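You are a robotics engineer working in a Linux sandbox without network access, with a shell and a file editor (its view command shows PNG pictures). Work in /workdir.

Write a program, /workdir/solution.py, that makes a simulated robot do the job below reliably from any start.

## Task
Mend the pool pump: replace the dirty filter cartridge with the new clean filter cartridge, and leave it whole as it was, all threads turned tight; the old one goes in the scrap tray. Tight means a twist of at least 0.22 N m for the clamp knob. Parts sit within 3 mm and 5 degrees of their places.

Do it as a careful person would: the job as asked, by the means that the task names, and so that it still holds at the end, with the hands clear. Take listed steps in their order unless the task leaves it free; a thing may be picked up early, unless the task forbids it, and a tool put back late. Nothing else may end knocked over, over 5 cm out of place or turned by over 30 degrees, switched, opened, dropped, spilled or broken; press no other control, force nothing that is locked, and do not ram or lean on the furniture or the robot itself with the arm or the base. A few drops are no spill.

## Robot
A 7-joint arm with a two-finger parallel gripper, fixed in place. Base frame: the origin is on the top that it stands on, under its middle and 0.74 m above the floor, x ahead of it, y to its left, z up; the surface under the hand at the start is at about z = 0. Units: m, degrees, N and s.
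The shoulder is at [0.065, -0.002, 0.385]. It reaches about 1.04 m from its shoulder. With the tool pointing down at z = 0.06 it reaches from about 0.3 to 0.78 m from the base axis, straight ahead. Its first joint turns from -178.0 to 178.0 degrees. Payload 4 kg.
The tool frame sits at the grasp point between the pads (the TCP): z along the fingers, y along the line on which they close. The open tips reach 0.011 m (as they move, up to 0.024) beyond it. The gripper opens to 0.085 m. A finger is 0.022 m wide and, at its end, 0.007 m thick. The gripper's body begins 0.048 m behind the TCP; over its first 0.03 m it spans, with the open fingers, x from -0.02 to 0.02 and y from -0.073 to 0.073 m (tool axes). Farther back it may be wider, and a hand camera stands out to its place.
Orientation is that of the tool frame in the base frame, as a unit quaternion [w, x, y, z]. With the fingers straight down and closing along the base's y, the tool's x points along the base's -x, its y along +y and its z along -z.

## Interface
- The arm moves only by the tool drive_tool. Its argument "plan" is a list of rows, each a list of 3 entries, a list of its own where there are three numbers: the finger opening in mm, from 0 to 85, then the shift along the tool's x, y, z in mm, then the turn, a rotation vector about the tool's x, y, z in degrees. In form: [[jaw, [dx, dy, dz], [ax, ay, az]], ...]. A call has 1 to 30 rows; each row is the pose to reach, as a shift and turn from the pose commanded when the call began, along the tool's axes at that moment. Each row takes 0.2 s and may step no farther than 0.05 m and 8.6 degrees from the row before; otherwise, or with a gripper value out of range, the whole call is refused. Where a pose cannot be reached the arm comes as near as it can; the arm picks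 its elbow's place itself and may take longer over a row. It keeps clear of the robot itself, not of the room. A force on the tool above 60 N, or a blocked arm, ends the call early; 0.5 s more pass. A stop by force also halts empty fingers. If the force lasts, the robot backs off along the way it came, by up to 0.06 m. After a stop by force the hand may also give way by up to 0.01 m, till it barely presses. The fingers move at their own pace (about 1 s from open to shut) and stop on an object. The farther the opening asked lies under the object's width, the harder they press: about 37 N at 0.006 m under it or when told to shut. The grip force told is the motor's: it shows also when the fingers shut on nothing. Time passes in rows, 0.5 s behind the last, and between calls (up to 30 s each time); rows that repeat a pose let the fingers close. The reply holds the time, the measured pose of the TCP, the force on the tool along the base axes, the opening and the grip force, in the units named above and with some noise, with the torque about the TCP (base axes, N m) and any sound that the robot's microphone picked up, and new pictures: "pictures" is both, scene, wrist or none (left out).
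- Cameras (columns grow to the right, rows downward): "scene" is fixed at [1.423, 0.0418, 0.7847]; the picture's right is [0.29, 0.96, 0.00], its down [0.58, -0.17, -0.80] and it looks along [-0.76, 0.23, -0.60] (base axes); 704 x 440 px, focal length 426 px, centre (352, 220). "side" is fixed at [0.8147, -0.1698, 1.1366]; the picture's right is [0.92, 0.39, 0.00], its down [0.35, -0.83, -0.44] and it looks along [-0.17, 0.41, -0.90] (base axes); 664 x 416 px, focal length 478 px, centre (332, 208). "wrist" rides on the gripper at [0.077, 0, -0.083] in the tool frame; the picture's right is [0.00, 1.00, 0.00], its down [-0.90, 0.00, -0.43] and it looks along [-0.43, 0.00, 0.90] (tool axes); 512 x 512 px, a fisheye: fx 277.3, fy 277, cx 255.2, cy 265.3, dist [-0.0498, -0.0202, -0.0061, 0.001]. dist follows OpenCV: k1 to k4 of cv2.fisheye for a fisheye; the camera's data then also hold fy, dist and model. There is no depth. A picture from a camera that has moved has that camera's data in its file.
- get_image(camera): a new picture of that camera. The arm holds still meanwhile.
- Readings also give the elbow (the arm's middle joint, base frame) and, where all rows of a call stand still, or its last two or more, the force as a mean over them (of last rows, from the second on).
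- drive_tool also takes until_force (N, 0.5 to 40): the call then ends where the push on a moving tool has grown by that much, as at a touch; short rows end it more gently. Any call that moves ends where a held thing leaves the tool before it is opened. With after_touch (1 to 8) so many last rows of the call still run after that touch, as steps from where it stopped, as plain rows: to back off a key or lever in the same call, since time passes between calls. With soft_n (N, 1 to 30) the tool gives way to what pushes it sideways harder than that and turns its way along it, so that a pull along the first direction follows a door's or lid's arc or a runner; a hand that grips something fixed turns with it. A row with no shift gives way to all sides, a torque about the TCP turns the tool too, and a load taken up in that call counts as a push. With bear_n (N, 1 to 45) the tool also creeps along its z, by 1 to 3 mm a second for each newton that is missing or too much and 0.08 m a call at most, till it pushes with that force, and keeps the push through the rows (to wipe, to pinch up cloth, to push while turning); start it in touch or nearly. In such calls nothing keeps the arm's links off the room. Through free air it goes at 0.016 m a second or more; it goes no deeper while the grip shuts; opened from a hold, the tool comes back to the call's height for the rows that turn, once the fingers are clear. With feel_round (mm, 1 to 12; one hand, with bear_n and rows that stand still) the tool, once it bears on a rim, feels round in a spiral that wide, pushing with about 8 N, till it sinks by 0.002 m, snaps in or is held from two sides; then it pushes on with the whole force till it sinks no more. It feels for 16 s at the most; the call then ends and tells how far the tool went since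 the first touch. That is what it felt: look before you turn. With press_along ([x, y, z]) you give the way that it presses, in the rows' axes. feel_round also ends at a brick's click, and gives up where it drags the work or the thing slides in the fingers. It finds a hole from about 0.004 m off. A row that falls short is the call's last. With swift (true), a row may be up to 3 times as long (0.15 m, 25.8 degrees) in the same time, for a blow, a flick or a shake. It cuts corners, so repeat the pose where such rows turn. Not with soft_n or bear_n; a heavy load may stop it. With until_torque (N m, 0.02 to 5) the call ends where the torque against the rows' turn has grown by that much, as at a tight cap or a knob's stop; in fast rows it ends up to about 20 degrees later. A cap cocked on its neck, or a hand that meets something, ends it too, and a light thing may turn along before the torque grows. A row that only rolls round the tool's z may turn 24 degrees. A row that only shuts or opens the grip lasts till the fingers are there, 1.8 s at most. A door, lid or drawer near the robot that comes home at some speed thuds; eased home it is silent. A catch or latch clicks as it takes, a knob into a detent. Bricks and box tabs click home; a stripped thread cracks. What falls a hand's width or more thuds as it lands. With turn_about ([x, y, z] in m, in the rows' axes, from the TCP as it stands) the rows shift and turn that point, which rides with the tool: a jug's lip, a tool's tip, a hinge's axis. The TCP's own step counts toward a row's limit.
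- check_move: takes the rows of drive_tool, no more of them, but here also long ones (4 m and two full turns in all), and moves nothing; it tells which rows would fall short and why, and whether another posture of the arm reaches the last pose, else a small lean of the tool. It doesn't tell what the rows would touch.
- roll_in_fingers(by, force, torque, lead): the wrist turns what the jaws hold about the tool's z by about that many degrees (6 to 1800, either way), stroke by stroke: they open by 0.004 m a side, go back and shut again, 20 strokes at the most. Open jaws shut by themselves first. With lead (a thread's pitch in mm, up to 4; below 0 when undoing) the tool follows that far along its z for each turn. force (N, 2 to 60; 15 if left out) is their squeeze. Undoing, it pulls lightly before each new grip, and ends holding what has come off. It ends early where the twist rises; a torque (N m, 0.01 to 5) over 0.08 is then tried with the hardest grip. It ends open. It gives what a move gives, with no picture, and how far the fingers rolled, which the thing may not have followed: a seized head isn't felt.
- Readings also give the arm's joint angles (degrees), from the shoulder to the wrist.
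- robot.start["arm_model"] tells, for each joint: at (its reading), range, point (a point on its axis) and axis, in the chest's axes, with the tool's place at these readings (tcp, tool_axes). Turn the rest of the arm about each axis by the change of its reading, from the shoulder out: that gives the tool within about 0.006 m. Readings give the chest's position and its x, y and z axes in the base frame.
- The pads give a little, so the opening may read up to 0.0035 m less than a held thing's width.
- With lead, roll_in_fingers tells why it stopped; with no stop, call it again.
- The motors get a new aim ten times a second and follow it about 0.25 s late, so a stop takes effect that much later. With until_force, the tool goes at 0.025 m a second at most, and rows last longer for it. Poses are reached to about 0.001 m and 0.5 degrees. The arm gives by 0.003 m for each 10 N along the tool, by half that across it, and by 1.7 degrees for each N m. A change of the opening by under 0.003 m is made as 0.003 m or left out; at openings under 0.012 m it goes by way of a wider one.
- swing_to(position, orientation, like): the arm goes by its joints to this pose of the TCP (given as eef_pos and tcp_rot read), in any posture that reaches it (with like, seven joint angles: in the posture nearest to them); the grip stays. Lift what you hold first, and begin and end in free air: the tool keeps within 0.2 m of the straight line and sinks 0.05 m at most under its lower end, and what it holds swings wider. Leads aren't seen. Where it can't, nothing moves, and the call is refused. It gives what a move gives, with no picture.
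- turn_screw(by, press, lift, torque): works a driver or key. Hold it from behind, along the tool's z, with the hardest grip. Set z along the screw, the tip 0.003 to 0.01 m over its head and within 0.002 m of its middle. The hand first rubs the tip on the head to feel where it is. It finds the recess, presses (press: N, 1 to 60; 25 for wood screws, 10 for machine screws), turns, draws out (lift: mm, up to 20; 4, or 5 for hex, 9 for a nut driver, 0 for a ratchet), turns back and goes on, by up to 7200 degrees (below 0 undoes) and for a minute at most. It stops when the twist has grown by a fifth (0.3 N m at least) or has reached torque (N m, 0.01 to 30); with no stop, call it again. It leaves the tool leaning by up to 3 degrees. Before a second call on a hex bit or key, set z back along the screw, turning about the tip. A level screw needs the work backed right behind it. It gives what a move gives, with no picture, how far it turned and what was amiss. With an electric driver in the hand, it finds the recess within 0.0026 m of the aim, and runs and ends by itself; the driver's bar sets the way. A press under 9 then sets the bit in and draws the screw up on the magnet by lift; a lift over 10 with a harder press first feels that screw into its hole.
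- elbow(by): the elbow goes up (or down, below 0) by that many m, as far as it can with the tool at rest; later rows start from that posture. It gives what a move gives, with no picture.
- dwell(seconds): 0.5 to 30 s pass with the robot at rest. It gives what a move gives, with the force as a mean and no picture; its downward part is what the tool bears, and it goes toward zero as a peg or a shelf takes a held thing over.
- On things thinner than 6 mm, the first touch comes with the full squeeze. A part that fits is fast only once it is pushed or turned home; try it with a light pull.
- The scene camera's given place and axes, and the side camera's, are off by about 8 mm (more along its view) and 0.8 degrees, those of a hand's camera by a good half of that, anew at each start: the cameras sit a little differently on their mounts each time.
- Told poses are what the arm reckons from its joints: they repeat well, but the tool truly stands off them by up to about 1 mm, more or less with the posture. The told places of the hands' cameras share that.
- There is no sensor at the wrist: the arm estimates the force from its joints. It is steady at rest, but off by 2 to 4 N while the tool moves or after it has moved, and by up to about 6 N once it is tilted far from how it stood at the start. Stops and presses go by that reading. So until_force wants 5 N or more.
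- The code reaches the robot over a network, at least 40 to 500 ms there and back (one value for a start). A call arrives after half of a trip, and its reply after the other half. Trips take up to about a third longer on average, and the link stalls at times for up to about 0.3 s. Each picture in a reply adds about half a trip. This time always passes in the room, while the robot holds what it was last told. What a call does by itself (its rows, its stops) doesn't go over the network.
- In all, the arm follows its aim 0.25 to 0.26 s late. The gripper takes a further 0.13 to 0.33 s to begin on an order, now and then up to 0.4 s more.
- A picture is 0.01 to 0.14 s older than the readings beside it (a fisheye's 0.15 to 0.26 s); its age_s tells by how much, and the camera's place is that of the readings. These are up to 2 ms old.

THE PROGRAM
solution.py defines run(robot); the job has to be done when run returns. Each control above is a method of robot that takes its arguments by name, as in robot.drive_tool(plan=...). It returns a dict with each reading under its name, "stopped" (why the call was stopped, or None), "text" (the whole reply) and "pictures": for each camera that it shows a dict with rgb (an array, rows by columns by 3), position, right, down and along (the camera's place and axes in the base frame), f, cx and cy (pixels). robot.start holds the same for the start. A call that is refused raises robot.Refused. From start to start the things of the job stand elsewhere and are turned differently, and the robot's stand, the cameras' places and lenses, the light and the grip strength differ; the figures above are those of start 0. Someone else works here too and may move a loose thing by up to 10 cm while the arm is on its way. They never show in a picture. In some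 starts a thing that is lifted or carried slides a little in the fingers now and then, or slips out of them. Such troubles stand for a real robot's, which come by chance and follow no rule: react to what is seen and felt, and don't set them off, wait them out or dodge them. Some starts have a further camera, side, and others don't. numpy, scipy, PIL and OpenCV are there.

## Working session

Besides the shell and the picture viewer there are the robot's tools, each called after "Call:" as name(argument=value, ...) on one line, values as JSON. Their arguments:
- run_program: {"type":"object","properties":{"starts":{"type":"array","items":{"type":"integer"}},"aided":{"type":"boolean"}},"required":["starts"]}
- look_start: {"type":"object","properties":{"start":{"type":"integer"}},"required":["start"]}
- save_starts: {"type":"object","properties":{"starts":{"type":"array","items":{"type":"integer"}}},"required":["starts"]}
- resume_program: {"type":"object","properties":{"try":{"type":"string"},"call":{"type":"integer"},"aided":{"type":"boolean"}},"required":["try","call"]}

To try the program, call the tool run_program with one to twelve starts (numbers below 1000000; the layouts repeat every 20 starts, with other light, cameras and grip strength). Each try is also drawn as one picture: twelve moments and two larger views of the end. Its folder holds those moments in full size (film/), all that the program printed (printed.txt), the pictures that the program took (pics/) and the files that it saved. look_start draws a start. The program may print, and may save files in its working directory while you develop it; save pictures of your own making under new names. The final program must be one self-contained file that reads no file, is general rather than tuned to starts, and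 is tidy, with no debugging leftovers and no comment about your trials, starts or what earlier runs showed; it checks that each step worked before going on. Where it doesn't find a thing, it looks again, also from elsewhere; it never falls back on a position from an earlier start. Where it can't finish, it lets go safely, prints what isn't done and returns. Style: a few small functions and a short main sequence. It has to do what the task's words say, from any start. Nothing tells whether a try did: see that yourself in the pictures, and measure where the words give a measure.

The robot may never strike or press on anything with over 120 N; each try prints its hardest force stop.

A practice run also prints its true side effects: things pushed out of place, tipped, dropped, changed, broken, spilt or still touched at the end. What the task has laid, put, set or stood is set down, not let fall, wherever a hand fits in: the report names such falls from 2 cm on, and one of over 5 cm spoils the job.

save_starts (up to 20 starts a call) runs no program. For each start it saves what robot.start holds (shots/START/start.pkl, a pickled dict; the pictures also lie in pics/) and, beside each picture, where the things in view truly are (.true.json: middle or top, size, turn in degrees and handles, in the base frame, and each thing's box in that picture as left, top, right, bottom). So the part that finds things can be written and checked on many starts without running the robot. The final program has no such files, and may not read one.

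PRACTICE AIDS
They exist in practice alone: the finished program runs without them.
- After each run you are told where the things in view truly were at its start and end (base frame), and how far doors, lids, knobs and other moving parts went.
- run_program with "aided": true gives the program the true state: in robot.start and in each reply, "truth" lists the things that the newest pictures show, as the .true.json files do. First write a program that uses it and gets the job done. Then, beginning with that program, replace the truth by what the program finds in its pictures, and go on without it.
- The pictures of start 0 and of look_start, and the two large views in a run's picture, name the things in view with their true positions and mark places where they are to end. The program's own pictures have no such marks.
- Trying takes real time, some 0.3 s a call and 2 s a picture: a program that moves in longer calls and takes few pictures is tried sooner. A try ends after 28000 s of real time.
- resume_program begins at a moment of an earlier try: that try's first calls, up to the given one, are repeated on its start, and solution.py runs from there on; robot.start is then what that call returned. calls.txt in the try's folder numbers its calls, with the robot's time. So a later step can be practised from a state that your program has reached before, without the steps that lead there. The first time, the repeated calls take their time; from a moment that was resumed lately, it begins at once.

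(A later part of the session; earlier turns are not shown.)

View /workdir/v/m.jpg

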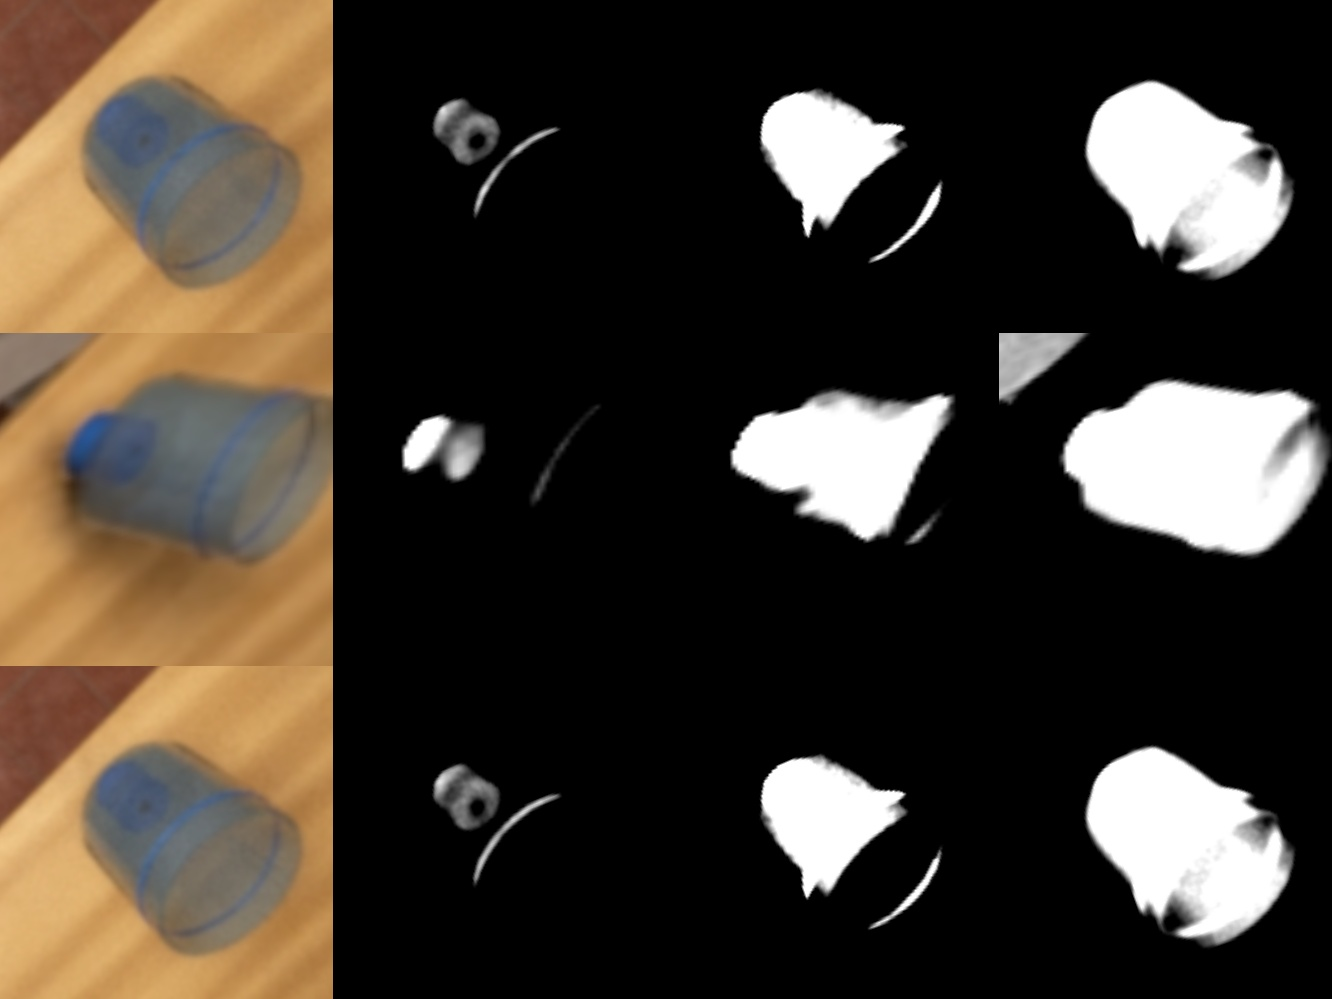

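```bash
cd /workdir; wc -l dev/s3.py; sed -n 1,450p dev/s3.py
```

```text
875 dev/s3.py
"""Replaces the filter cartridge of the pool pump.

Lengths are in metres, angles in degrees and places in the base frame, with the table at z = 0.
The place of a part is the middle of its foot.
"""
from contextlib import suppress
from copy import copy
from dataclasses import dataclass, replace

import cv2
import numpy as np
from scipy.optimize import least_squares
from scipy.spatial.transform import Rotation

UP = np.array([0., 0., 1.])
SHOULDER = np.array([.06, 0.])
CAMERA_REACH = .077             # how far the hand camera stands out from the tool's axis
TRAVEL = .312                   # tool height at which a held part clears the pump's rod
SURVEY = .40                    # tool height for a wide view
WOOD = np.array([175, 125, 69])  # the table's colour, which serves as white balance
STROKE = 280.                   # the wrist's roll in one stroke at the knob
THREAD = 6 * 360.               # the knob's way on its thread
TIGHT = .5                      # N m to be read at the knob: the 0.22 asked, and room for the reading's noise
TRIES = 8


class Setback(Exception):
    """A step has not worked and may be tried again."""


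class OutOfReach(Setback):
    """The arm has not got where it was sent."""


# ---------------------------------------------------------------- what the things look like

FAR, NEAR, ALL = 1, -1, 0


@dataclass(frozen=True)
class Shape:
    name: str
    bands: tuple            # rings that find it: tone, z, inner radius, outer radius, weight
    rims: tuple = ()        # circles that measure it: z, radius, the half that is seen as an edge
    outward: tuple = ()     # the change of colour across its rims, where that is known
    lobes: float = 0.       # depth of six lobes on the rims
    grip: float = 0.        # height of the grasp point over its foot
    width: float = 0.       # width between the pads
    seat: float = 0.        # height of its foot on the pump
    lead_in: float = 0.     # how far over the seat it may first touch the pump
    height: float = 0.
    girth: float = 0.       # its greatest radius
    side: tuple = ()        # boxes that find it lying: tone, from and to along it from its middle, half width


KNOB = Shape("clamp knob", (("dark", .02, 0, .02, 1), ("dark", .02, .025, .031, -1)),
             ((.0219, .0222, FAR),), outward=(.6, .6, .6), lobes=.0016,
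             grip=.024, width=.045, seat=.16, lead_in=.011)
DOME = Shape("filter dome",
             (("blue", .115, .006, .019, .8), ("blue", .09, .006, .019, .4), ("blue", .103, .026, .034, -1)),
             ((.1157, .0188, ALL), (.1157, .0045, ALL), (.092, .0192, NEAR)),
             grip=.114, width=.037, seat=.045, lead_in=.041,
             height=.115, girth=.045, side=(("blue", .0335, .0565, .018), ("cool", -.0455, .0325, .04)))
CLEAN = Shape("clean cartridge",
              (("blue", .095, .015, .025, 1), ("blue", .095, .031, .038, -1), ("blue", .095, 0, .009, -.3)),
              ((.0956, .0268, FAR), (.0936, .027, NEAR), (.0956, .0118, ALL)),
              grip=.096, width=.053, seat=.03, lead_in=.014, height=.095, girth=.027,
              side=(("pale", -.043, .043, .027), ("blue", -.051, -.043, .025), ("blue", .043, .051, .025)))
DIRTY = replace(CLEAN, name="dirty cartridge", grip=.098,
                bands=(("slate", .095, .015, .025, 1), ("slate", .095, .031, .038, -1)),
                side=(("murky", -.043, .043, .027), ("cold", -.051, -.043, .025), ("cold", .043, .051, .025)))
PUMP = replace(KNOB, name="pump", bands=(("dark", .016, 0, .016, .5), ("dark", .016, .032, .06, -.5),
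                                         ("cool", -.04, 0, .042, .7), ("cool", -.04, .06, .09, -.7),
                                         ("wood", -.04, 0, .04, -.5)))
BOWL = Shape("pump's bowl", (("pale", .059, .045, .051, 1), ("pale", .059, .036, .043, -1)),
             ((.058, .0452, ALL), (.0596, .0516, FAR)))
ROD = Shape("pump's rod", (("blue", .16, .008, .017, 1), ("blue", .16, .024, .032, -1), ("blue", .168, 0, .003, -.3)),
            ((.17, .004, FAR),), outward=(-.7, 0, .7))
TRAY = Shape("scrap tray", (("red", .02, 0, .07, 1), ("wood", .02, 0, .07, -1), ("murky", .02, 0, .07, 1),
                            ("red", .02, .11, .13, -1)))
TRAY_FLOOR = .004
ON_THREAD = .1675               # height of the knob's foot where its thread begins


# ---------------------------------------------------------------- geometry

def at(xy, z):
    return np.array([xy[0], xy[1], z])


def apart(a, b):
    return np.linalg.norm(np.asarray(a)[..., :2] - np.asarray(b)[..., :2], axis=-1)


def radius(p):
    return apart(p, SHOULDER)


def heading(p):
    return np.degrees(np.arctan2(p[..., 1] - SHOULDER[1], p[..., 0] - SHOULDER[0]))


def wrapped(angle):
    return (angle + 180) % 360 - 180


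def towards(angle):
    return np.stack([np.cos(np.radians(angle)), np.sin(np.radians(angle)), 0. * angle], -1)


def polar(r, angle, z):
    return at(SHOULDER, z) + r * towards(angle)


def tool_axes(azimuth, tilt):
    """Fingers down, the camera towards the azimuth, the tips tilted that way."""
    return Rotation.from_euler("ZYX", [azimuth, -tilt, 180], degrees=True).as_matrix()


def tilt_for(*places):
    """The least tilt with which the hand reaches all of the places."""
    r = radius(np.array(places))
    return np.degrees(np.arcsin(np.clip(0, r.max() - .68, r.min() - .265) / .31))


def grid(middle, span, step):
    k = np.arange(-int(span / step), int(span / step) + 1) * step
    return middle + np.stack(np.meshgrid(k, k, [0.], indexing="ij"), -1)[:, :, 0]


def ramp(x, zero, one):
    return np.clip((x - zero) / (one - zero), 0, 1)


# ---------------------------------------------------------------- seeing

def tones(rgb):
    """The balanced picture, and for each tone how much every pixel has of it."""
    def ratios(picture):
        r, g, b = np.moveaxis(picture, 2, 0)
        blue, red = (b - r) / (b + r + 10), (r - g) / (r + g + 10)
        return blue, red, ramp(blue, -.17, -.25) * ramp(red, .29, .24)

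    rgb = cv2.GaussianBlur(rgb.astype("f4"), (0, 0), .7)
    table = ratios(rgb)[2] > .9
    if table.mean() > .05:
        rgb = rgb * WOOD / np.median(rgb[table], axis=0)
    rgb = rgb.astype("f4")
    blue, red, wood = ratios(rgb)
    light = rgb.mean(2) / WOOD.mean()
    grey = ramp(blue, -.22, -.14) * ramp(blue, .04, 0)
    cool = ramp(blue, -.02, .02) * ramp(light, .15, .25)
    return {"rgb": rgb / WOOD.mean(), "wood": wood, "red": ramp(red, .32, .4),
            "cold": ramp(blue, -.2, -.1) * ramp(light, .15, .25), "cool": cool,
            "blue": cool * ramp(blue, .14, .26), "slate": cool * ramp(blue, .19, .12),
            "murky": wood * ramp(red, .2, .15) * ramp(light, .65, .5),
            "dark": grey * ramp(light, .9, .7) * (light > .05), "pale": grey * ramp(light, .55, .75)}


def camera_axes(picture):
    return np.array([picture[axis] for axis in ("right", "down", "along")], float)


class View:
    """A picture and its camera, corrected by the error of its mount (a shift and a turn)."""

    def __init__(self, picture, mount=np.zeros(6)):
        self.picture = picture
        self.tones = tones(picture["rgb"])
        self.remount(mount)

    def remount(self, mount):
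        told = camera_axes(self.picture)
        self.eye = self.picture["position"] + mount[:3] @ told
        self.axes = Rotation.from_rotvec(mount[3:]).as_matrix() @ told
        return self

    def in_frame(self, origin, frame):
        view = copy(self)
        view.eye, view.axes = (self.eye - origin) @ frame, self.axes @ frame
        return view

    def rays(self, points):
        return (points - self.eye) @ self.axes.T

    def onto(self, rays, z):
        way = rays @ self.axes
        return self.eye + way * ((z - self.eye[2]) / way[:, 2:])

    def pixels(self, points):
        c, q = self.picture, self.rays(points)
        off = np.hypot(q[..., 0], q[..., 1]) + 1e-9
        t = np.minimum(np.arctan2(off, q[..., 2]), 1.4)
        k = (t * np.polyval([*c["dist"][::-1], 1], t * t) if "dist" in c else np.tan(t)) / off
        return c["cx"] + c["f"] * k * q[..., 0], c["cy"] + c.get("fy", c["f"]) * k * q[..., 1]

    def sample(self, tone, points):
        u, v = self.pixels(points)
        return cv2.remap(self.tones[tone].astype("f4"), u.astype("f4"), v.astype("f4"), cv2.INTER_LINEAR)

    def ring_mean(self, tone, places, inner, outer):
        r = apart(grid(0, outer, places[1, 0, 0] - places[0, 0, 0]), (0, 0))
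        ring = ((r >= inner) & (r <= outer)).astype("f4")
        return cv2.filter2D(self.sample(tone, places), -1, ring / ring.sum(), borderType=cv2.BORDER_REPLICATE)

    def likeness(self, shape, places):
        return sum(weight * self.ring_mean(tone, places + z * UP, inner, outer)
                   for tone, z, inner, outer, weight in shape.bands)


def rim_radius(shape, r, angle, phase):
    return r + shape.lobes * np.cos(np.radians(6 * (angle - phase)))


def edges(view, shape, pose, reach):
    """For each rim, the rays to the edges near it; and the number of edges sought. A pose is x, y, z, phase."""
    found, sought = [], 0
    for z, r, half in shape.rims:
        angle = np.linspace(0, 360, max(24, int(r * 3500)), endpoint=False)
        out = towards(angle)
        rim = pose[:3] + z * UP + out * rim_radius(shape, r, angle, pose[3])[:, None]
        seen = half * np.sum(out * (rim - view.eye), axis=1) >= 0
        if seen.any():
            lines = rim[seen, None] + np.maximum(np.arange(-reach, reach, .0002), -r)[:, None] * out[seen, None]
            colour = view.sample("rgb", lines)
            change = colour[:, 6:] - colour[:, :-6]
            change = change @ shape.outward if shape.outward else np.linalg.norm(change, axis=2)
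            row, best = np.arange(seen.sum()), cv2.GaussianBlur(change, (7, 1), 0).argmax(1)
            clear = (change[row, best] > .04) & (best > 0) & (best < change.shape[1] - 1)
            found.append((view.rays(lines[row, best + 3][clear]), z, r))
            sought += len(row)
    return found, sought


def misfit(view, shape, found, pose):
    """How many millimetres each edge lies outside its rim."""
    gaps = []
    for rays, z, r in found:
        x, y, _ = (view.onto(rays, pose[2] + z) - pose[:3]).T
        gaps.append(np.hypot(x, y) - rim_radius(shape, r, np.degrees(np.arctan2(y, x)), pose[3]))
    return np.concatenate(gaps) * 1000


def solve(errors, start, scale=.3):
    return least_squares(errors, start, loss="cauchy", f_scale=scale, x_scale="jac", max_nfev=40).x


def refine(view, shape, pose, free):
    """The pose moved, in its free entries, onto the edges; and the share of the rims that agree with it."""
    moves = np.eye(4)[list(free)]
    for reach in (.005, .003, .002):
        found, sought = edges(view, shape, pose, reach)
        if sum(len(rays) for rays, _, _ in found) < 10:
            return pose, 0.
        step = solve(lambda x: misfit(view, shape, found, pose + x @ moves), np.zeros(len(moves)), reach * 150)
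        pose = pose + step @ moves
    return pose, np.sum(np.abs(misfit(view, shape, found, pose)) < .7) / sought


def fit(view, shape, starts, free):
    phases, free = ((0, 20, 40), (*free, 3)) if shape.lobes else ((0,), free)
    return max((refine(view, shape, np.append(start, phase), free) for start in starts for phase in phases),
               key=lambda result: result[1])


def candidates(view, shape, near, span, step=.002):
    """The likeliest places over the table of a thing that stands as high as `near`, the best first."""
    places = grid(near, span + .04, step)
    score = view.likeness(shape, places)
    score[(apart(places, near) > span) | (radius(places) < .16) | (radius(places) > .86)] = 0
    if span > .2:
        score[view.ring_mean("wood", places * (1, 1, 0), .08, .14) < .4] = 0
    for _ in range(3):
        best = np.unravel_index(score.argmax(), score.shape)
        if score[best] > .35:
            yield places[best]
        score[apart(places, places[best]) < .04] = 0


def measure(view, shape, near, enough=.68):
    """The place of a thing that stands within a few millimetres of `near`, from its rims; or None."""
    around = grid(near, .004, .004).reshape(-1, 3)
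    for starts, free, least in (([near], (0, 1), .68), (around, (0, 1, 2), enough)):
        pose, share = fit(view, shape, starts, free)
        if share > least and abs(pose[2] - near[2]) < .02:
            return pose[:3]
    return None


def locate(view, shape, near, span):
    """The measured place of a thing that stands about as high as `near`, or None."""
    for candidate in candidates(view, shape, near, span):
        place = measure(view, shape, candidate) if shape.rims else candidate
        if place is not None:
            return place
    return None


def locate_hanging(view, pump):
    """The foot of a dome that hangs on the rod's tip, the way that it leans and by how much; or None.

    It comes to rest against the cartridge, with the tip under its neck or under its shoulder.
    """
    for neck in candidates(view, DOME, at(pump, .075), .06):
        way = np.degrees(np.arctan2(*(neck - pump)[1::-1]))
        lean, z = (11, .0866) if apart(neck, pump) < .025 else (31, .08)
        foot = at(pump, z) - .0095 * towards(way)
        frame = Rotation.from_rotvec(lean * towards(way + 90), degrees=True).as_matrix()
        upright = view.in_frame(foot, frame)
        pose, share = fit(upright, DOME, grid(0, .004, .004).reshape(-1, 3), (0, 1))
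        round_hole = pose[:3] + DOME.height * UP + .008 * towards(np.arange(0, 360, 20))     # no cartridge's bore
        if share > .55 and upright.sample("blue", round_hole[None]).min() > .3:
            return foot + frame @ pose[:3], way, lean
    return None


def box_contrast(tone, step, way, start, end, half_width):
    """How much more of a tone there is in a box along the way than in a frame round it."""
    offsets = grid(0, .07, step)
    along, across = offsets @ towards(way), np.abs(offsets @ towards(way + 90))
    outside = np.max([start - along, along - end, across - half_width], axis=0)
    box, frame = ramp(outside, step / 2, -step / 2), ramp(outside, .008, .006) * ramp(outside, -step / 2, step / 2)
    return cv2.filter2D(tone, -1, box / box.sum() - frame / frame.sum())


def locate_lying(view, part, near, span, enough):
    """The middle of a part that lies on its side and the way that its top end points, or None."""
    step, ways = (.003, np.arange(0, 360, 10)) if span > .2 else (.001, np.arange(0, 360, 2))
    places = grid(at(near, part.girth), span + .07, step)
    maps = [view.sample(tone, places) for tone, *_ in part.side]
    score = np.array([np.prod([np.maximum(box_contrast(tone, step, way, *box[1:]), .02)
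                               for tone, box in zip(maps, part.side)], axis=0) for way in ways]) ** (1 / len(maps))
    score[:, (apart(places, near) > span) | (radius(places) < .2) | (radius(places) > .8)] = 0
    way, *best = np.unravel_index(score.argmax(), score.shape)
    return (places[tuple(best)], ways[way]) if score.max() > enough else None


def mount_error(views, near):
    """The error of the hand camera's mount that makes all views agree on the knob, and the knob's place."""
    poses = [fit(view, KNOB, [near, *candidates(view, PUMP, near, .03)], (0, 1, 2))[0] for view in views]
    x = np.concatenate([np.zeros(6), near[:2], poses[0][3:]])
    for reach, scale in ((.004, 2), (.003, .5), (.002, .3)):
        found = [edges(view, KNOB, pose, reach)[0] for view, pose in zip(views, poses)]

        def errors(x):
            pose = np.insert(x[6:], 2, KNOB.seat)
            return np.concatenate([misfit(view.remount(x[:6]), KNOB, rims, pose) for view, rims in zip(views, found)]
                                  + [x[:6] / .02])

        x = solve(errors, x, scale)
        poses = [np.insert(x[6:], 2, KNOB.seat)] * len(views)
    if min(refine(view.remount(x[:6]), KNOB, poses[0], (3,))[1] for view in views) < .7:
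        raise Setback("the views of the knob do not agree")
    return x[:6], poses[0][:3]


# ---------------------------------------------------------------- moving

class Hand:
    """The tool, moved round the shoulder. Its turn is the azimuth of its camera less its heading."""

    def __init__(self, robot):
        self.robot, self.opening, self.tilt = robot, .085, 0.
        self.held, self.hold = None, None       # the part carried, and its place in the tool's axes
        self.mount = np.zeros(6)
        self.read(robot.start)
        self.reset_aim()
        camera = robot.get_image(camera="wrist")["pictures"]["wrist"]
        self.stand_off = camera_axes(camera) @ (camera["position"] - self.place)

    def read(self, reply):
        self.place, self.width = np.array(reply["eef_pos"], float), reply["grip_width"]
        self.axes = Rotation.from_quat(np.roll(reply["tcp_rot"], -1)).as_matrix()
        self.twist, self.wrist = reply["moment"][2], reply["joint angles"][6]
        return reply["stopped"]

    def reset_aim(self):
        self.aim, self.aim_axes = self.place, self.axes
        turn = np.degrees(np.arctan2(self.axes[1, 0], self.axes[0, 0])) - heading(self.place)
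        self.turn = self.wrist + wrapped(turn - self.wrist)
        tilt = np.degrees(np.arcsin(self.axes[2, 0]))
        if abs(tilt - self.tilt) > 3:
            self.tilt = tilt

    def drive(self, poses, **limits):
        """Runs through the poses; True if one of the limits ended that early."""
        for first in range(0, len(poses), 30):
            rows = poses[first:first + 30]
            plan = [[self.opening * 1000, ((place - self.aim) @ self.aim_axes * 1000).tolist(),
                     Rotation.from_matrix(self.aim_axes.T @ axes).as_rotvec(degrees=True).tolist()]
                    for place, axes in rows]
            stopped = self.read(self.robot.drive_tool(plan=plan, **limits)) or ""
            askew = np.degrees(Rotation.from_matrix(self.axes.T @ rows[-1][1]).magnitude())
            short = max(np.linalg.norm(self.place - rows[-1][0]), askew * .001)
            if stopped or short > .004 or "bear_n" in limits:
                self.reset_aim()
            else:
                self.aim, self.aim_axes = rows[-1]
            if self.held and ("left the tool" in stopped or self.width < self.held.width - .007):
                lost, self.held = self.held, None
                raise Setback(f"the {lost.name} slipped out of the fingers")
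            if (stopped or short > .015) and not limits:
                raise OutOfReach("the arm did not get where it was sent")
            if stopped:
                return True
        return False

    def go(self, goal, turn=None, tilt=None, step=.035, **limits):
        here = np.array([radius(self.aim), heading(self.aim), self.aim[2], self.turn, self.tilt])
        self.turn, self.tilt = self.turn if turn is None else turn, self.tilt if tilt is None else tilt
        there = np.array([radius(goal), heading(goal), goal[2], self.turn, self.tilt])
        out, around, up, rolled, tilted = np.abs(there - here)
        length = np.linalg.norm([out, np.radians(around) * max(here[0], there[0]), up])
        rows = int(max(length / step, np.hypot(around + rolled, tilted) / 7.5)) + 1
        return self.drive([(polar(r, angle, z), tool_axes(angle + turn, tilt))
                           for r, angle, z, turn, tilt in np.linspace(here, there, rows + 1)[1:]], **limits)

    def to_height(self, z, step=.025, **limits):
        heights = np.linspace(self.aim[2], z, int(abs(z - self.aim[2]) / step) + 2)[1:]
        return self.drive([(at(self.aim, height), self.aim_axes) for height in heights], **limits)

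    def rise(self):
        if self.aim[2] < TRAVEL - .005:
            self.to_height(TRAVEL)

    def travel(self, goal, turn=0., tilt=None):
        """To a place above the things, by way of the travel height."""
        self.rise()
        self.go(goal, turn, tilt)
        self.aim = self.aim + .4 * (self.place - self.aim)      # stops leave the aim a little off

    def unwind(self, angle):
        """Takes the hand up at this heading, and the arm into its usual posture: elbow up, wrist in mid range."""
        goal, quaternion = polar(.45, angle, SURVEY), Rotation.from_matrix(tool_axes(angle, 0)).as_quat()
        with suppress(OutOfReach, self.robot.Refused):
            self.travel(goal, tilt=0.)
        self.read(self.robot.swing_to(position=goal.tolist(), orientation=np.roll(quaternion, 1).tolist(),
                                      like=[float(angle), 15, 0, 90, 0, 75, 0]))
        self.tilt = 0.
        self.reset_aim()

    def roll(self, turn, **limits):
        angles = np.linspace(0, self.turn - turn, int(abs(self.turn - turn) / 23.5) + 2)[1:]
        self.turn = turn
        return self.drive([(self.aim, self.aim_axes @ Rotation.from_euler("z", angle, degrees=True).as_matrix())
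                           for angle in angles], **limits)

    def open(self, opening=.085):
        self.held = None
        if opening != self.opening:
```

```bash
cd /workdir; sed -n 450,900p dev/s3.py
```

```text
        if opening != self.opening:
            self.opening = opening
            self.drive([(self.aim, self.aim_axes)])

    def close(self, part):
        self.open(part.width - .015)
        if abs(self.width - part.width) > .005:
            raise Setback(f"the fingers did not close on the {part.name}")

    def reach_down(self, grasp, part):
        if self.go(grasp, step=.005, until_force=6):
            raise Setback(f"the fingers met something on the way to the {part.name}")

    def touch_down(self, goal, margin=.025):
        """Lowers the tool to the goal till the held part touches; slowly, from where it could."""
        self.go(at(goal, max(goal[2] + margin, self.held.height + .02)), step=.02)
        if not self.go(goal - .012 * UP, step=.004, until_force=6):
            raise Setback(f"the {self.held.name} found nothing to rest on")

    def feel_down(self):
        """Bears on the held part and feels round till it drops into its seat."""
        self.drive([(self.aim, self.aim_axes)] * 3, bear_n=8, feel_round=4, press_along=(-UP @ self.aim_axes).tolist())

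    def look(self):
        self.read(self.robot.dwell(seconds=.5))     # a picture is older than its readings
        camera = self.robot.get_image(camera="wrist")["pictures"]["wrist"]
        return View({**camera, "position": self.place + self.stand_off @ camera_axes(camera)}, self.mount)

    def take_hold(self, part, place):
        """Measures where a part that was just gripped at `place` sits between the fingers."""
        pose, share = fit(self.look(), part, [place], (0, 1))
        self.held, self.hold = part, ((pose[:3] if share > .5 else place) - self.place) @ self.axes

    def held_place(self):
        """Where the held part is, measured anew, as it may have slid down between the fingers."""
        view = self.look()
        place = self.place + self.axes @ self.hold
        pose, share = fit(view, self.held, [place - slide * UP for slide in np.arange(0, .021, .004)], (2,))
        return pose[:3] if share > .3 else place


# ---------------------------------------------------------------- handling

class Bench:
    """The hand, and where the things were last seen."""

    def __init__(self, robot):
        self.robot, self.hand = robot, Hand(robot)
        self.pump, self.places, self.view = None, {}, None
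        self.middle = heading(self.hand.place)
        self.idle_twists = []       # what the arm reads as twist at the knob with open fingers

    def look_down_on(self, place, z=TRAVEL):
        """A view from above the place or, where the arm cannot get there, from its usual posture."""
        r = radius(place)
        stand = polar(max(r - CAMERA_REACH - .005, min(r, .26)), heading(place), z)
        try:
            self.hand.travel(stand, tilt=None if self.hand.held else tilt_for(stand))
        except OutOfReach:
            self.hand.unwind(self.middle)
        self.view = self.hand.look()
        return self.view

    def wide_views(self):
        yield View(self.robot.get_image(camera="scene")["pictures"]["scene"])
        for r, angle in ((.5, 0), (.7, 0), (.5, -30), (.5, 30), (.35, 0)):
            yield self.look_down_on(polar(r, self.middle + angle, 0), SURVEY)

    def guesses(self, shape):
        if shape in self.places:
            yield self.places[shape]
        if shape is not PUMP and shape is not TRAY:
            yield at(self.pump, shape.seat)
        region = (at(SHOULDER, KNOB.seat), .86) if shape is PUMP else (self.pump, .48)
        for view in self.wide_views():
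            yield from (place for place in candidates(view, shape, *region, .004)
                        if abs(wrapped(heading(place) - self.middle)) < 70)

    def find(self, shape):
        """The thing's place, measured from above; where it is not as last seen, it is sought from elsewhere."""
        for guess in self.guesses(shape):
            place = locate(self.look_down_on(guess), shape, guess, .13)
            if place is not None and abs(place[2] - guess[2]) > .01:        # a second look tells its true size
                again = locate(self.look_down_on(place, SURVEY), shape, place, .02)
                place = place if again is not None and abs(again[2] - place[2]) < .008 else None
            if place is not None:
                self.places[shape] = place
                if shape in (BOWL, ROD) or shape.seat and abs(place[2] - shape.seat) < .005:
                    self.pump = at(place, 0)
                return place
        return self.find_fallen(shape)

    def find_fallen(self, part):
        """Seeks a part that is not upright and stands it up. The dirty cartridge may stay lying in the tray."""
        hung = part is DOME and locate_hanging(self.look_down_on(self.pump), self.pump)
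        if hung:
            self.unhook_dome(*hung)
            raise Setback("the filter dome hung askew on the rod")
        for view in self.wide_views() if part.side else ():
            lay = locate_lying(view, part, self.pump, .48, .17)
            for _ in range(2):
                lay = lay and locate_lying(self.look_down_on(lay[0]), part, lay[0], .04, .35)
            if lay and part is DIRTY and apart(lay[0], self.places[TRAY]) < .05:
                return at(lay[0], TRAY_FLOOR)
            if lay:
                self.stand_up(part, *lay)
                raise Setback(f"the {part.name} had fallen over")
        raise Setback(f"the {part.name} is nowhere to be seen")

    def on_pump(self, place):
        return apart(place, self.pump) < .035 and place[2] > .02

    def seated(self, part, place):
        return self.on_pump(place) and abs(place[2] - part.seat) < .005

    def bare_spot(self):
        """A roomy place on the table near the pump, from the last view."""
        places = grid(self.pump, .4, .005)
        bare = self.view.ring_mean("wood", places, 0, .008) > .7
        room = cv2.distanceTransform(bare.astype("u1"), cv2.DIST_L2, 5) * .005
        score = np.minimum(room, .11) - .2 * apart(places, self.pump) - (np.abs(radius(places) - .47) > .14)
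        best = np.unravel_index(score.argmax(), score.shape)
        if room[best] < .06:
            raise Setback("there is no room on the table")
        return places[best]

    def bare_strip(self):
        """A place and a turn at which the hand has the room and the reach to tilt far both ways."""
        view, places, turns = self.look_down_on(self.pump, SURVEY), grid(self.pump, .4, .01), (-70, -50, 50, 70, 90)

        def share(tone, way, length):
            return np.mean([view.sample(tone, places + along * way + across * np.cross(way, UP))
                            for along in np.linspace(-length, length, 15)
                            for across in np.linspace(-.075, .075, 7)], axis=0)

        def merit(way):
            wrists = np.max([radius(places + side * .22 * way) for side in (-1, 1)], axis=0)
            return (wrists < .68) * share("wood", way, .17) - .3 * share("pale", way, .3)

        fits = (radius(places) > .35) & (view.ring_mean("wood", places, 0, .06) > .96)
        aside = ramp(np.abs(heading(places) - self.middle), 25, 60)       # far aside, the elbow may meet a wall
        score = fits * np.array([merit(towards(heading(places) + turn)) for turn in turns]) - .15 * aside
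        turn, *best = np.unravel_index(score.argmax(), score.shape)
        if score.max() < .75:
            raise Setback("there is no room on the table")
        return places[tuple(best)], turns[turn]

    def clear_turn(self, grasp, turns=(0, 45, -45, 90, -90, 135, -135)):
        """The least of the turns that keeps the fingers and the camera over bare table at this grasp point."""
        corners = np.array([[(0, -.07, 0), (0, .07, 0)] + [(x, y, -.07) for x in (.08, .12) for y in (-.03, .03)]])

        def merit(turn):
            points = grasp + corners @ tool_axes(heading(grasp) + turn, 0).T
            return self.view.sample("wood", points).mean() - abs(turn) / 1000

        return max(turns, key=merit)

    def pick(self, part, place, tilt):
        hand, grasp = self.hand, place + part.grip * UP
        hand.open()
        hand.travel(at(place, TRAVEL), 0 if tilt or self.on_pump(place) else self.clear_turn(grasp), tilt)
        hand.go(at(place, grasp[2] + .06), step=.025)
        for look in range(3):
            place = measure(hand.look(), part, place, enough=.5)
            if place is None or apart(place, hand.place) > .012:
                raise Setback(f"the {part.name} has moved")
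            if look and apart(place, hand.place) < .003:
                break
            hand.reach_down(place + part.grip * UP, part)
        hand.close(part)
        hand.take_hold(part, place)
        hand.go(hand.aim + .03 * UP, step=.008)

    def lower(self, goal, turn=0., lead_in=0.):
        """Brings the held part down on the goal till it touches; how far it then still is above it."""
        hand = self.hand
        hand.travel(at(goal, TRAVEL), turn)
        hand.touch_down(goal - hand.axes @ hand.hold, lead_in + .025)
        return hand.held_place()[2] - goal[2]

    def let_go(self, place):
        self.places[self.hand.held] = place
        self.hand.open(self.hand.held.width + .025)
        self.hand.rise()

    def set_down(self, goal):
        hand = self.hand
        if self.lower(goal, 0 if hand.tilt or goal[2] else self.clear_turn(goal + hand.held.grip * UP)) > .006:
            raise Setback(f"the {hand.held.name} met something on the way down")
        self.let_go(goal)

    def pick_lying(self, part, middle, way):
        """Grips a lying part, the camera over its foot; how far from its top end. A cartridge's ends are alike."""
        hand, from_top = self.hand, .008 if part is DOME else part.height / 2
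        grasp = middle + (part.height / 2 - from_top) * towards(way) + .004 * UP
        ends = (180,) if part is DOME else (0, 180)
        turn = self.clear_turn(grasp, [wrapped(way + end - heading(grasp)) for end in ends])
        hand.open(part.width + .02)
        hand.travel(at(grasp, TRAVEL), np.clip(turn, -170, 170), 0.)
        hand.reach_down(grasp, part)
        hand.close(part)
        hand.held, hand.hold = part, np.array([0, 0, grasp[2]])
        return from_top

    def stand_up(self, part, middle, way):
        """Lays the part on a bare strip, grips its top end at a slant and stands it up with a quarter turn."""
        hand, (spot, turn) = self.hand, self.bare_strip()
        self.places[part], azimuth = spot, heading(spot) + turn
        laid = spot + self.pick_lying(part, middle, way) * towards(azimuth)
        hand.travel(at(laid, TRAVEL), azimuth - heading(laid))
        hand.touch_down(at(laid, part.girth + .004))
        hand.open(part.width + .016)
        if hand.place[2] > part.girth + .02:
            raise Setback(f"the {part.name} has swung down between the fingers")
        hand.go(at(spot, part.girth + .001), turn, 45.)
        hand.close(part)
        hand.held = part
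        hand.to_height(part.height + .045)
        hand.go(hand.aim, tilt=-45.)
        hand.touch_down(at(spot, part.height), .04)
        self.let_go(spot)

    def unhook_dome(self, foot, way, lean):
        """Grips the leaning dome with half its lean, and stands it on the table with the other half."""
        hand, spot = self.hand, self.bare_spot()
        grasp = foot + (DOME.grip + .002) * Rotation.from_euler("ZY", [way, lean], degrees=True).apply(UP)
        turn = wrapped(way - heading(grasp))
        turn, tilt = (turn, -lean / 2) if abs(turn) < 90 else (wrapped(turn + 180), lean / 2)
        hand.open()
        hand.travel(at(grasp, TRAVEL), turn, tilt)
        hand.go(grasp + .04 * UP)
        hand.reach_down(grasp, DOME)
        hand.close(DOME)
        hand.held, hand.hold = DOME, (foot - hand.place) @ hand.axes
        hand.to_height(TRAVEL, .01)
        hand.go(hand.aim, tilt=-tilt)
        self.set_down(spot)

    def insert(self, z, play):
        """Brings the held part down over the rod till its foot is within `play` of the height z."""
        hand = self.hand
        gap = self.lower(at(self.pump, z), lead_in=hand.held.lead_in)
        for _ in range(2):
            if gap > play:
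                hand.feel_down()
                gap = hand.held_place()[2] - z
        if gap > play:
            raise Setback(f"the {hand.held.name} does not go home")

    def grip_knob(self, z, turn):
        """Grips the knob on the pump, its foot at z, with the hand so turned."""
        hand = self.hand
        hand.open(KNOB.width + .016)
        hand.roll(turn)
        if hand.go(at(self.pump, z + KNOB.grip), tilt=0., step=.005, until_force=12):
            raise Setback("the fingers met something on the way to the knob")
        self.idle_twists.append(hand.twist)
        hand.close(KNOB)

    def put_aside(self):
        """Sets the held part down where it stood on the table, or else on a bare spot."""
        spot = self.places[self.hand.held]
        if spot[2] > .02:
            self.look_down_on(self.pump, SURVEY)
            spot = self.bare_spot()
        self.set_down(spot)

    def free_hand(self):
        """Sets down what the hand holds, at worst on what is right below, and takes the hand clear of everything."""
        hand = self.hand
        for set_down in (self.put_aside, self.put_aside, lambda: hand.to_height(.02, .004, until_force=6)):
            try:
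                if hand.held:
                    set_down()
                hand.open()
                return hand.unwind(self.middle)
            except (Setback, self.robot.Refused) as setback:
                print(f"While freeing the hand: {setback}.")


# ---------------------------------------------------------------- the job
# A step returns True once it sees that its work is done; till then it does that work and is called again.

def find_pump(bench):
    hand, knob = bench.hand, bench.find(PUMP)
    views = [bench.view]
    for turn, z, back in ((0, SURVEY, 1), (-110, .225, 1), (0, .225, 1), (110, .225, 1), (0, .225, 0)):
        hand.go(at(knob, z) - back * CAMERA_REACH * towards(heading(knob) + turn), turn, 0.)
        views.append(hand.look())
    hand.mount, knob = mount_error(views, at(knob, KNOB.seat))
    bench.pump, bench.middle = at(knob, 0), heading(knob)
    return True


def remove_knob(bench):
    hand, place = bench.hand, bench.find(KNOB)
    if not bench.on_pump(place):
        return True
    spot = bench.bare_spot()
    hand.go(at(place, .225))
    for turned in np.arange(STROKE, 1.6 * THREAD, STROKE):
        bench.grip_knob(np.interp(turned - STROKE, (0, THREAD), (KNOB.seat, ON_THREAD)), -STROKE / 2)
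        hand.roll(STROKE / 2)
        if turned > THREAD and knob_comes_off(hand):
            hand.take_hold(KNOB, hand.place - KNOB.grip * UP)
            return bench.set_down(spot)
    raise Setback("the knob does not come off")


def knob_comes_off(hand):
    """Pulls lightly at the gripped knob; where it does not follow, the hand goes back."""
    gripped = hand.aim
    hand.go(gripped + .012 * UP, step=.002, until_force=5)
    if hand.place[2] > gripped[2] + .006:
        return True
    hand.go(gripped)
    return False


def remove_dome(bench):
    place = bench.find(DOME)
    if not bench.on_pump(place):
        return True
    spot = bench.bare_spot()
    bench.pick(DOME, place, 0.)
    bench.set_down(spot)


def scrap_dirty_cartridge(bench):
    tray = bench.find(TRAY)
    place = bench.find(DIRTY)
    if apart(place, tray) < .05 and place[2] < .02:
        return True
    bench.pick(DIRTY, place, tilt_for(place, tray))
    bench.set_down(at(tray, TRAY_FLOOR))


def fit_part(bench, part):
    place = bench.find(part)
    if bench.seated(part, place):
        return True
    if not bench.on_pump(place):
        bench.find(BOWL)
    bench.pick(part, place, tilt_for(place))
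    bench.insert(part.seat, .004)
    bench.let_go(at(bench.pump, part.seat))


def start_knob(bench):
    hand, place = bench.hand, bench.find(KNOB)
    if bench.on_pump(place):
        return True
    bench.find(ROD)
    bench.pick(KNOB, place, tilt_for(place))
    bench.insert(ON_THREAD, .0018)
    hand.held, bench.places[KNOB] = None, at(bench.pump, ON_THREAD)
    hand.go(hand.aim - .001 * UP)
    hand.roll(-STROKE / 2)
    hand.open()


def tighten_knob(bench):
    hand, place = bench.hand, bench.find(KNOB)
    if not bench.on_pump(place):
        return start_knob(bench)
    bench.pump = at(place, 0)
    hand.go(at(place, .225))
    for _ in range(14):
        bench.grip_knob(KNOB.seat + .001, STROKE / 2)
        if hand.roll(-STROKE / 2, until_torque=.35) and knob_withstands(bench):
            return knob_is_down(bench)
    raise Setback("the knob does not get tight")


def knob_withstands(bench):
    """Turns the knob on by small steps; True once it has withstood the twist over the last three of them."""
    hand, twists = bench.hand, [0., 0.]
    bench.grip_knob(KNOB.seat + .001, 30)
    for turn in range(26, -30, -4):
        hand.roll(turn)
        twists.append(hand.twist - np.mean(bench.idle_twists[-8:]))
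        if min(twists[-1], np.mean(twists[-3:])) >= TIGHT:
            print(f"The knob withstands {np.mean(twists[-3:]):.2f} N m.")
            return True
    return False


def knob_is_down(bench):
    """Whether the knob sits on the dome: its height follows from a slanted view and one from above."""
    bench.hand.open(KNOB.width + .016)
    slanted = bench.hand.look()
    bench.places[KNOB] = at(bench.pump, KNOB.seat)
    pose, share = fit(slanted, KNOB, [bench.find(KNOB)], (2,))
    return share > .5 and abs(pose[2] - KNOB.seat) < .002


STEPS = (("find the pump", find_pump),
         ("unscrew the clamp knob", remove_knob),
         ("take the dome off", remove_dome),
         ("put the dirty cartridge in the scrap tray", scrap_dirty_cartridge),
         ("fit the clean cartridge", lambda bench: fit_part(bench, CLEAN)),
         ("put the dome back", lambda bench: fit_part(bench, DOME)),
         ("set the knob on its thread", start_knob),
         ("turn the knob tight", tighten_knob))


def succeeds(step, bench):
    for _ in range(TRIES):
        try:
            if step(bench):
                return True
        except (Setback, bench.robot.Refused) as setback:
            print(f"Setback: {setback}.")
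            bench.free_hand()
    return False


def run(robot):
    bench = Bench(robot)
    for number, (_, step) in enumerate(STEPS):
        if not succeeds(step, bench):
            print("Not done: " + "; ".join(words for words, _ in STEPS[number:]) + ".")
            break
    else:
        print("The clean cartridge is in, the knob is tight and the dirty cartridge is in the tray.")
    bench.free_hand()
```

```bash
cd /workdir; cat dev/ed.py; echo ------; cat dev/vw.py; echo ------; cat dev/tail.py; echo ------; cat dev/h5.py; echo ------; cat dev/h6.py; echo -----; cat dev/ly.py; ls; ls runs 2>/dev/null | tail -30
```

```text
class Ed:
    def __init__(s,f): s.f=f; s.s=open(f).read()
    def rep(s,a,b):
        assert s.s.count(a)==1,(s.s.count(a),a)
        s.s=s.s.replace(a,b)
    def between(s,a,b,new):
        assert s.s.count(a)==1,(s.s.count(a),a)
        i=s.s.index(a); j=s.s.index(b,i); s.s=s.s[:i]+new+s.s[j:]
    def save(s): open(s.f,'w').write(s.s)
------
import pickle,cv2,numpy as np,importlib.util,sys
sys.path.insert(0,'/workdir/dev')
from mont import mont
def load(run):
    V=pickle.load(open(f'/workdir/runs/{run}/views.pkl','rb'))
    return V
def pic(v):
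    p=dict(v['pic']); p['rgb']=cv2.imdecode(p['rgb'],1); return p
def view(S,v): return S.View(pic(v),v['mount'])
------


# ---- practice-only tracing
import builtins as _b, pickle as _pk, traceback as _tb, time as _time
_T=[]; _V=[]; _now=[0.]
def _f(x):
    if isinstance(x,Shape): return x.name
    if isinstance(x,View): return 'v%s'%getattr(x,'n','')
    if isinstance(x,np.ndarray): return np.array2string(x*1000 if x.size<=6 else x.ravel()[:1],precision=1,suppress_small=True,separator=' ')
    if isinstance(x,(list,tuple)): return '('+','.join(map(_f,x))+')'
    if isinstance(x,float): return '%.4g'%x
    if isinstance(x,(Hand,Bench)): return ''
    return str(x)
def _log(*a): _T.append('%6.1f '%_now[0]+' '.join(map(str,a)))
def print(*a): _log('PRINT',*a); _b.print('%.0fs'%_now[0],*a)
def _wrap(o,n,extra=None):
    g=o[n] if isinstance(o,dict) else getattr(o,n)
    def w(*a,**k):
        r=g(*a,**k); _log(n,*map(_f,a),k or '','->',_f(r),extra(a) if extra else ''); return r
    if isinstance(o,dict): o[n]=w
    else: setattr(o,n,w)
for _n in ('locate','measure','mount_error'): _wrap(globals(),_n)
_fit=fit
def fit(v,s,st,fr):
    r=_fit(v,s,st,fr); _log('   fit',_f(v),s.name,fr,_f(r[0][:3]),'%.2f'%r[1]); return r
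for _n in ('bare_spot','clear_turn','lower'): _wrap(Bench,_n)
_wrap(Hand,'roll',lambda a:'turn %.0f Mz %.2f'%(a[0].turn,a[0].twist))
_wrap(Hand,'open',lambda a:'w %.1f Mz %.2f'%(a[0].width*1e3,a[0].twist))
_wrap(Hand,'take_hold',lambda a:_f(a[0].hold)); _wrap(Hand,'feel_down',lambda a:_f(a[0].place))
_wrap(Hand,'held_place',lambda a:'slide '+_f(a[0].place+a[0].axes@a[0].hold)+' err '+_f(a[0].place-a[0].aim))
_read=Hand.read
def _r(s,o):
    _now[0]=o['time']
    if o['stopped']: _log('STOP',o['stopped'][:70],o['eef_pos'],o['ft_force'])
    for l in o['text'].split('\n'):
        if any(w in l for w in('thud','click','crack','sound')): _log('SOUND',l)
    return _read(s,o)
Hand.read=_r
_vi=View.__init__
def _v(s,p,m=np.zeros(6)):
    _vi(s,p,m); s.n=len(_V); _V.append(dict(pic={**p,'rgb':cv2.imencode('.png',p['rgb'])[1]},mount=m,t=_now[0]))
View.__init__=_v
_suc=succeeds
def succeeds(step,bench): _log('==== STEP',step.__name__); return _suc(step,bench)
_run=run
def run(robot):
    try: _run(robot)
    except Exception: print(_tb.format_exc())
    _b.print('end %.0fs'%_now[0],'feels',sum('feel_down' in l for l in _T))
    open('trace.txt','w').write('\n'.join(_T)); _pk.dump(_V,open('views.pkl','wb'))
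------

def _truth(b,name):
    for _ in range(2):
        T=[t for t in b.robot.get_image(camera='scene')['truth']+b.robot.get_image(camera='wrist')['truth'] if t['name']==name]
        if T: return {k:T[0].get(k) for k in('centre','tilt','yaw')}
def _drop(b,goal,rng,tilt=40):
    h=b.hand; part=h.held; turn=rng.choice([-1,1])*rng.uniform(70,120); tl=rng.choice([-1,1])*(50 if part is DOME else 45)
    if tl<0: tl=-tl; turn=wrapped(turn+180)
    h.travel(at(goal,TRAVEL),turn,0.); goal=goal-.07*towards(heading(goal)+turn); h.go(at(goal,.25),turn,tl+rng.uniform(0,12)); h.to_height(.06,.008,until_force=6); h.open(); h.robot.dwell(seconds=3); h.unwind(b.middle)
_go=Hand.go
def _g(s,goal,turn=None,tilt=None,**k):
    try: return _go(s,goal,turn,tilt,**k)
    finally:
        if abs(s.tilt)>30 or tilt==0: _log('  go',_f(goal),'turn %.0f tilt %.0f'%(s.turn,s.tilt),'err',_f(s.place-goal),'ang %.1f'%np.degrees(Rotation.from_matrix(s.axes.T@s.aim_axes).magnitude()),s.J,'w %.1f'%(s.width*1e3))
Hand.go=_g
_r0=Hand.read
def _r1(s,o): s.J=o['joint angles']; return _r0(s,o)
Hand.read=_r1
for _n in('bare_strip','stand_up'): _wrap(Bench,_n)
_wrap(globals(),'locate_lying'); _wrap(Hand,'unwind',lambda a:a[0].J); _wrap(Hand,'to_height',lambda a:_f(a[0].place))

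_low=Bench.lower; _todo=[]
def _lo(b,goal,*a,**k):
    h=b.hand; part=h.held
    if part in _todo and (part is not DOME or goal[2]>0):
        _todo.remove(part); rng=np.random.default_rng(int(b.robot.start['pictures']['wrist']['rgb'].sum())+len(_todo))
        if part is DIRTY and rng.random()<.4 and radius(goal)<.6:
            h.travel(at(goal,TRAVEL),90,0.); g=goal-.05*towards(heading(goal)+90); h.go(at(g,.25),90,55.); h.to_height(.06,.008,until_force=6); h.open(); b.robot.dwell(seconds=3)
        else:
            b.look_down_on(b.pump,SURVEY); _drop(b,b.bare_spot(),rng)
        raise Setback('TEST drop '+part.name+str(_truth(b,{DOME:'filter dome',CLEAN:'clean filter cartridge',DIRTY:'dirty filter cartridge'}[part])))
    return _low(b,goal,*a,**k)
Bench.lower=_lo
_run0=_run
def _run(robot):
    _todo.extend([DIRTY,(CLEAN,DOME)[int(robot.start['pictures']['wrist']['rgb'].sum())%2]]); _run0(robot)
------

def _truth(b,name):
    for _ in range(2):
        T=[t for t in b.robot.get_image(camera='scene')['truth']+b.robot.get_image(camera='wrist')['truth'] if t['name']==name]
        if T: return {k:T[0].get(k) for k in('centre','tilt')}
for _n in('bare_strip','stand_up'): _wrap(Bench,_n)
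_wrap(globals(),'locate_lying')
TRIES=14
_low=Bench.lower; _todo={}; _rng=[None]
def _lo(b,goal,*a,**k):
    h=b.hand; part=h.held; rng=_rng[0]; key=(part,bool(apart(goal,b.pump)<.02))
    over=apart(h.place,b.pump)<.04 or key[1]
    if _todo.get(key,0)>0 and over:
        _todo[key]-=1
        off=rng.normal(0,.0035,3)*(1,1,0); z=rng.uniform(.21,.312)
        if key[1]: h.travel(at(goal,TRAVEL),0.)
        p=h.aim+off*(1 if z>.24 else .3)
        if key[1]: h.go(at(p,TRAVEL)); h.to_height(max(z,.27))
        else: h.to_height(max(z,h.aim[2])); h.go(at(p,h.aim[2]))
        z=h.place[2]; h.open(); b.robot.dwell(seconds=2)
        raise Setback('TEST drop %s z %.3f off %s pump %s '%(part.name,z,_f(off),_f(b.pump))+str(_truth(b,{DOME:'filter dome',CLEAN:'clean filter cartridge',DIRTY:'dirty filter cartridge'}[part])))
    return _low(b,goal,*a,**k)
Bench.lower=_lo
_run0=_run
def _run(robot):
    _rng[0]=np.random.default_rng(int(robot.start['pictures']['wrist']['rgb'].sum()))
    _todo.update({(DOME,False):4,(DIRTY,False):3,(CLEAN,True):1,(DOME,True):2}); _run0(robot)
-----
import sys,glob; sys.path.insert(0,'/workdir/dev')
from vw import *
def data(S):
    out=[]
    for r in sorted(glob.glob('/workdir/runs/014_*')):
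        try: D,pump=pickle.load(open(r+'/lying.pkl','rb'))
        except Exception: continue
        V=load(r.split('/')[-1]); T={}
        for n,name,t in D:
            if t: T[name]=t
        out.append((r[-7:],V,D,pump,T))
    return out
dev
pics
runs
shots
solution.py
start0
v
025_start12
025_start15
025_start16
025_start19
025_start3
025_start9
026_start50
026_start51
026_start52
026_start53
026_start54
026_start55
026_start56
026_start57
026_start58
026_start59
026_start60
026_start61
027_start0
027_start13
027_start2
027_start3
027_start61
027_start9
028_start0
028_start13
028_start2
028_start3
028_start61
028_start9
```

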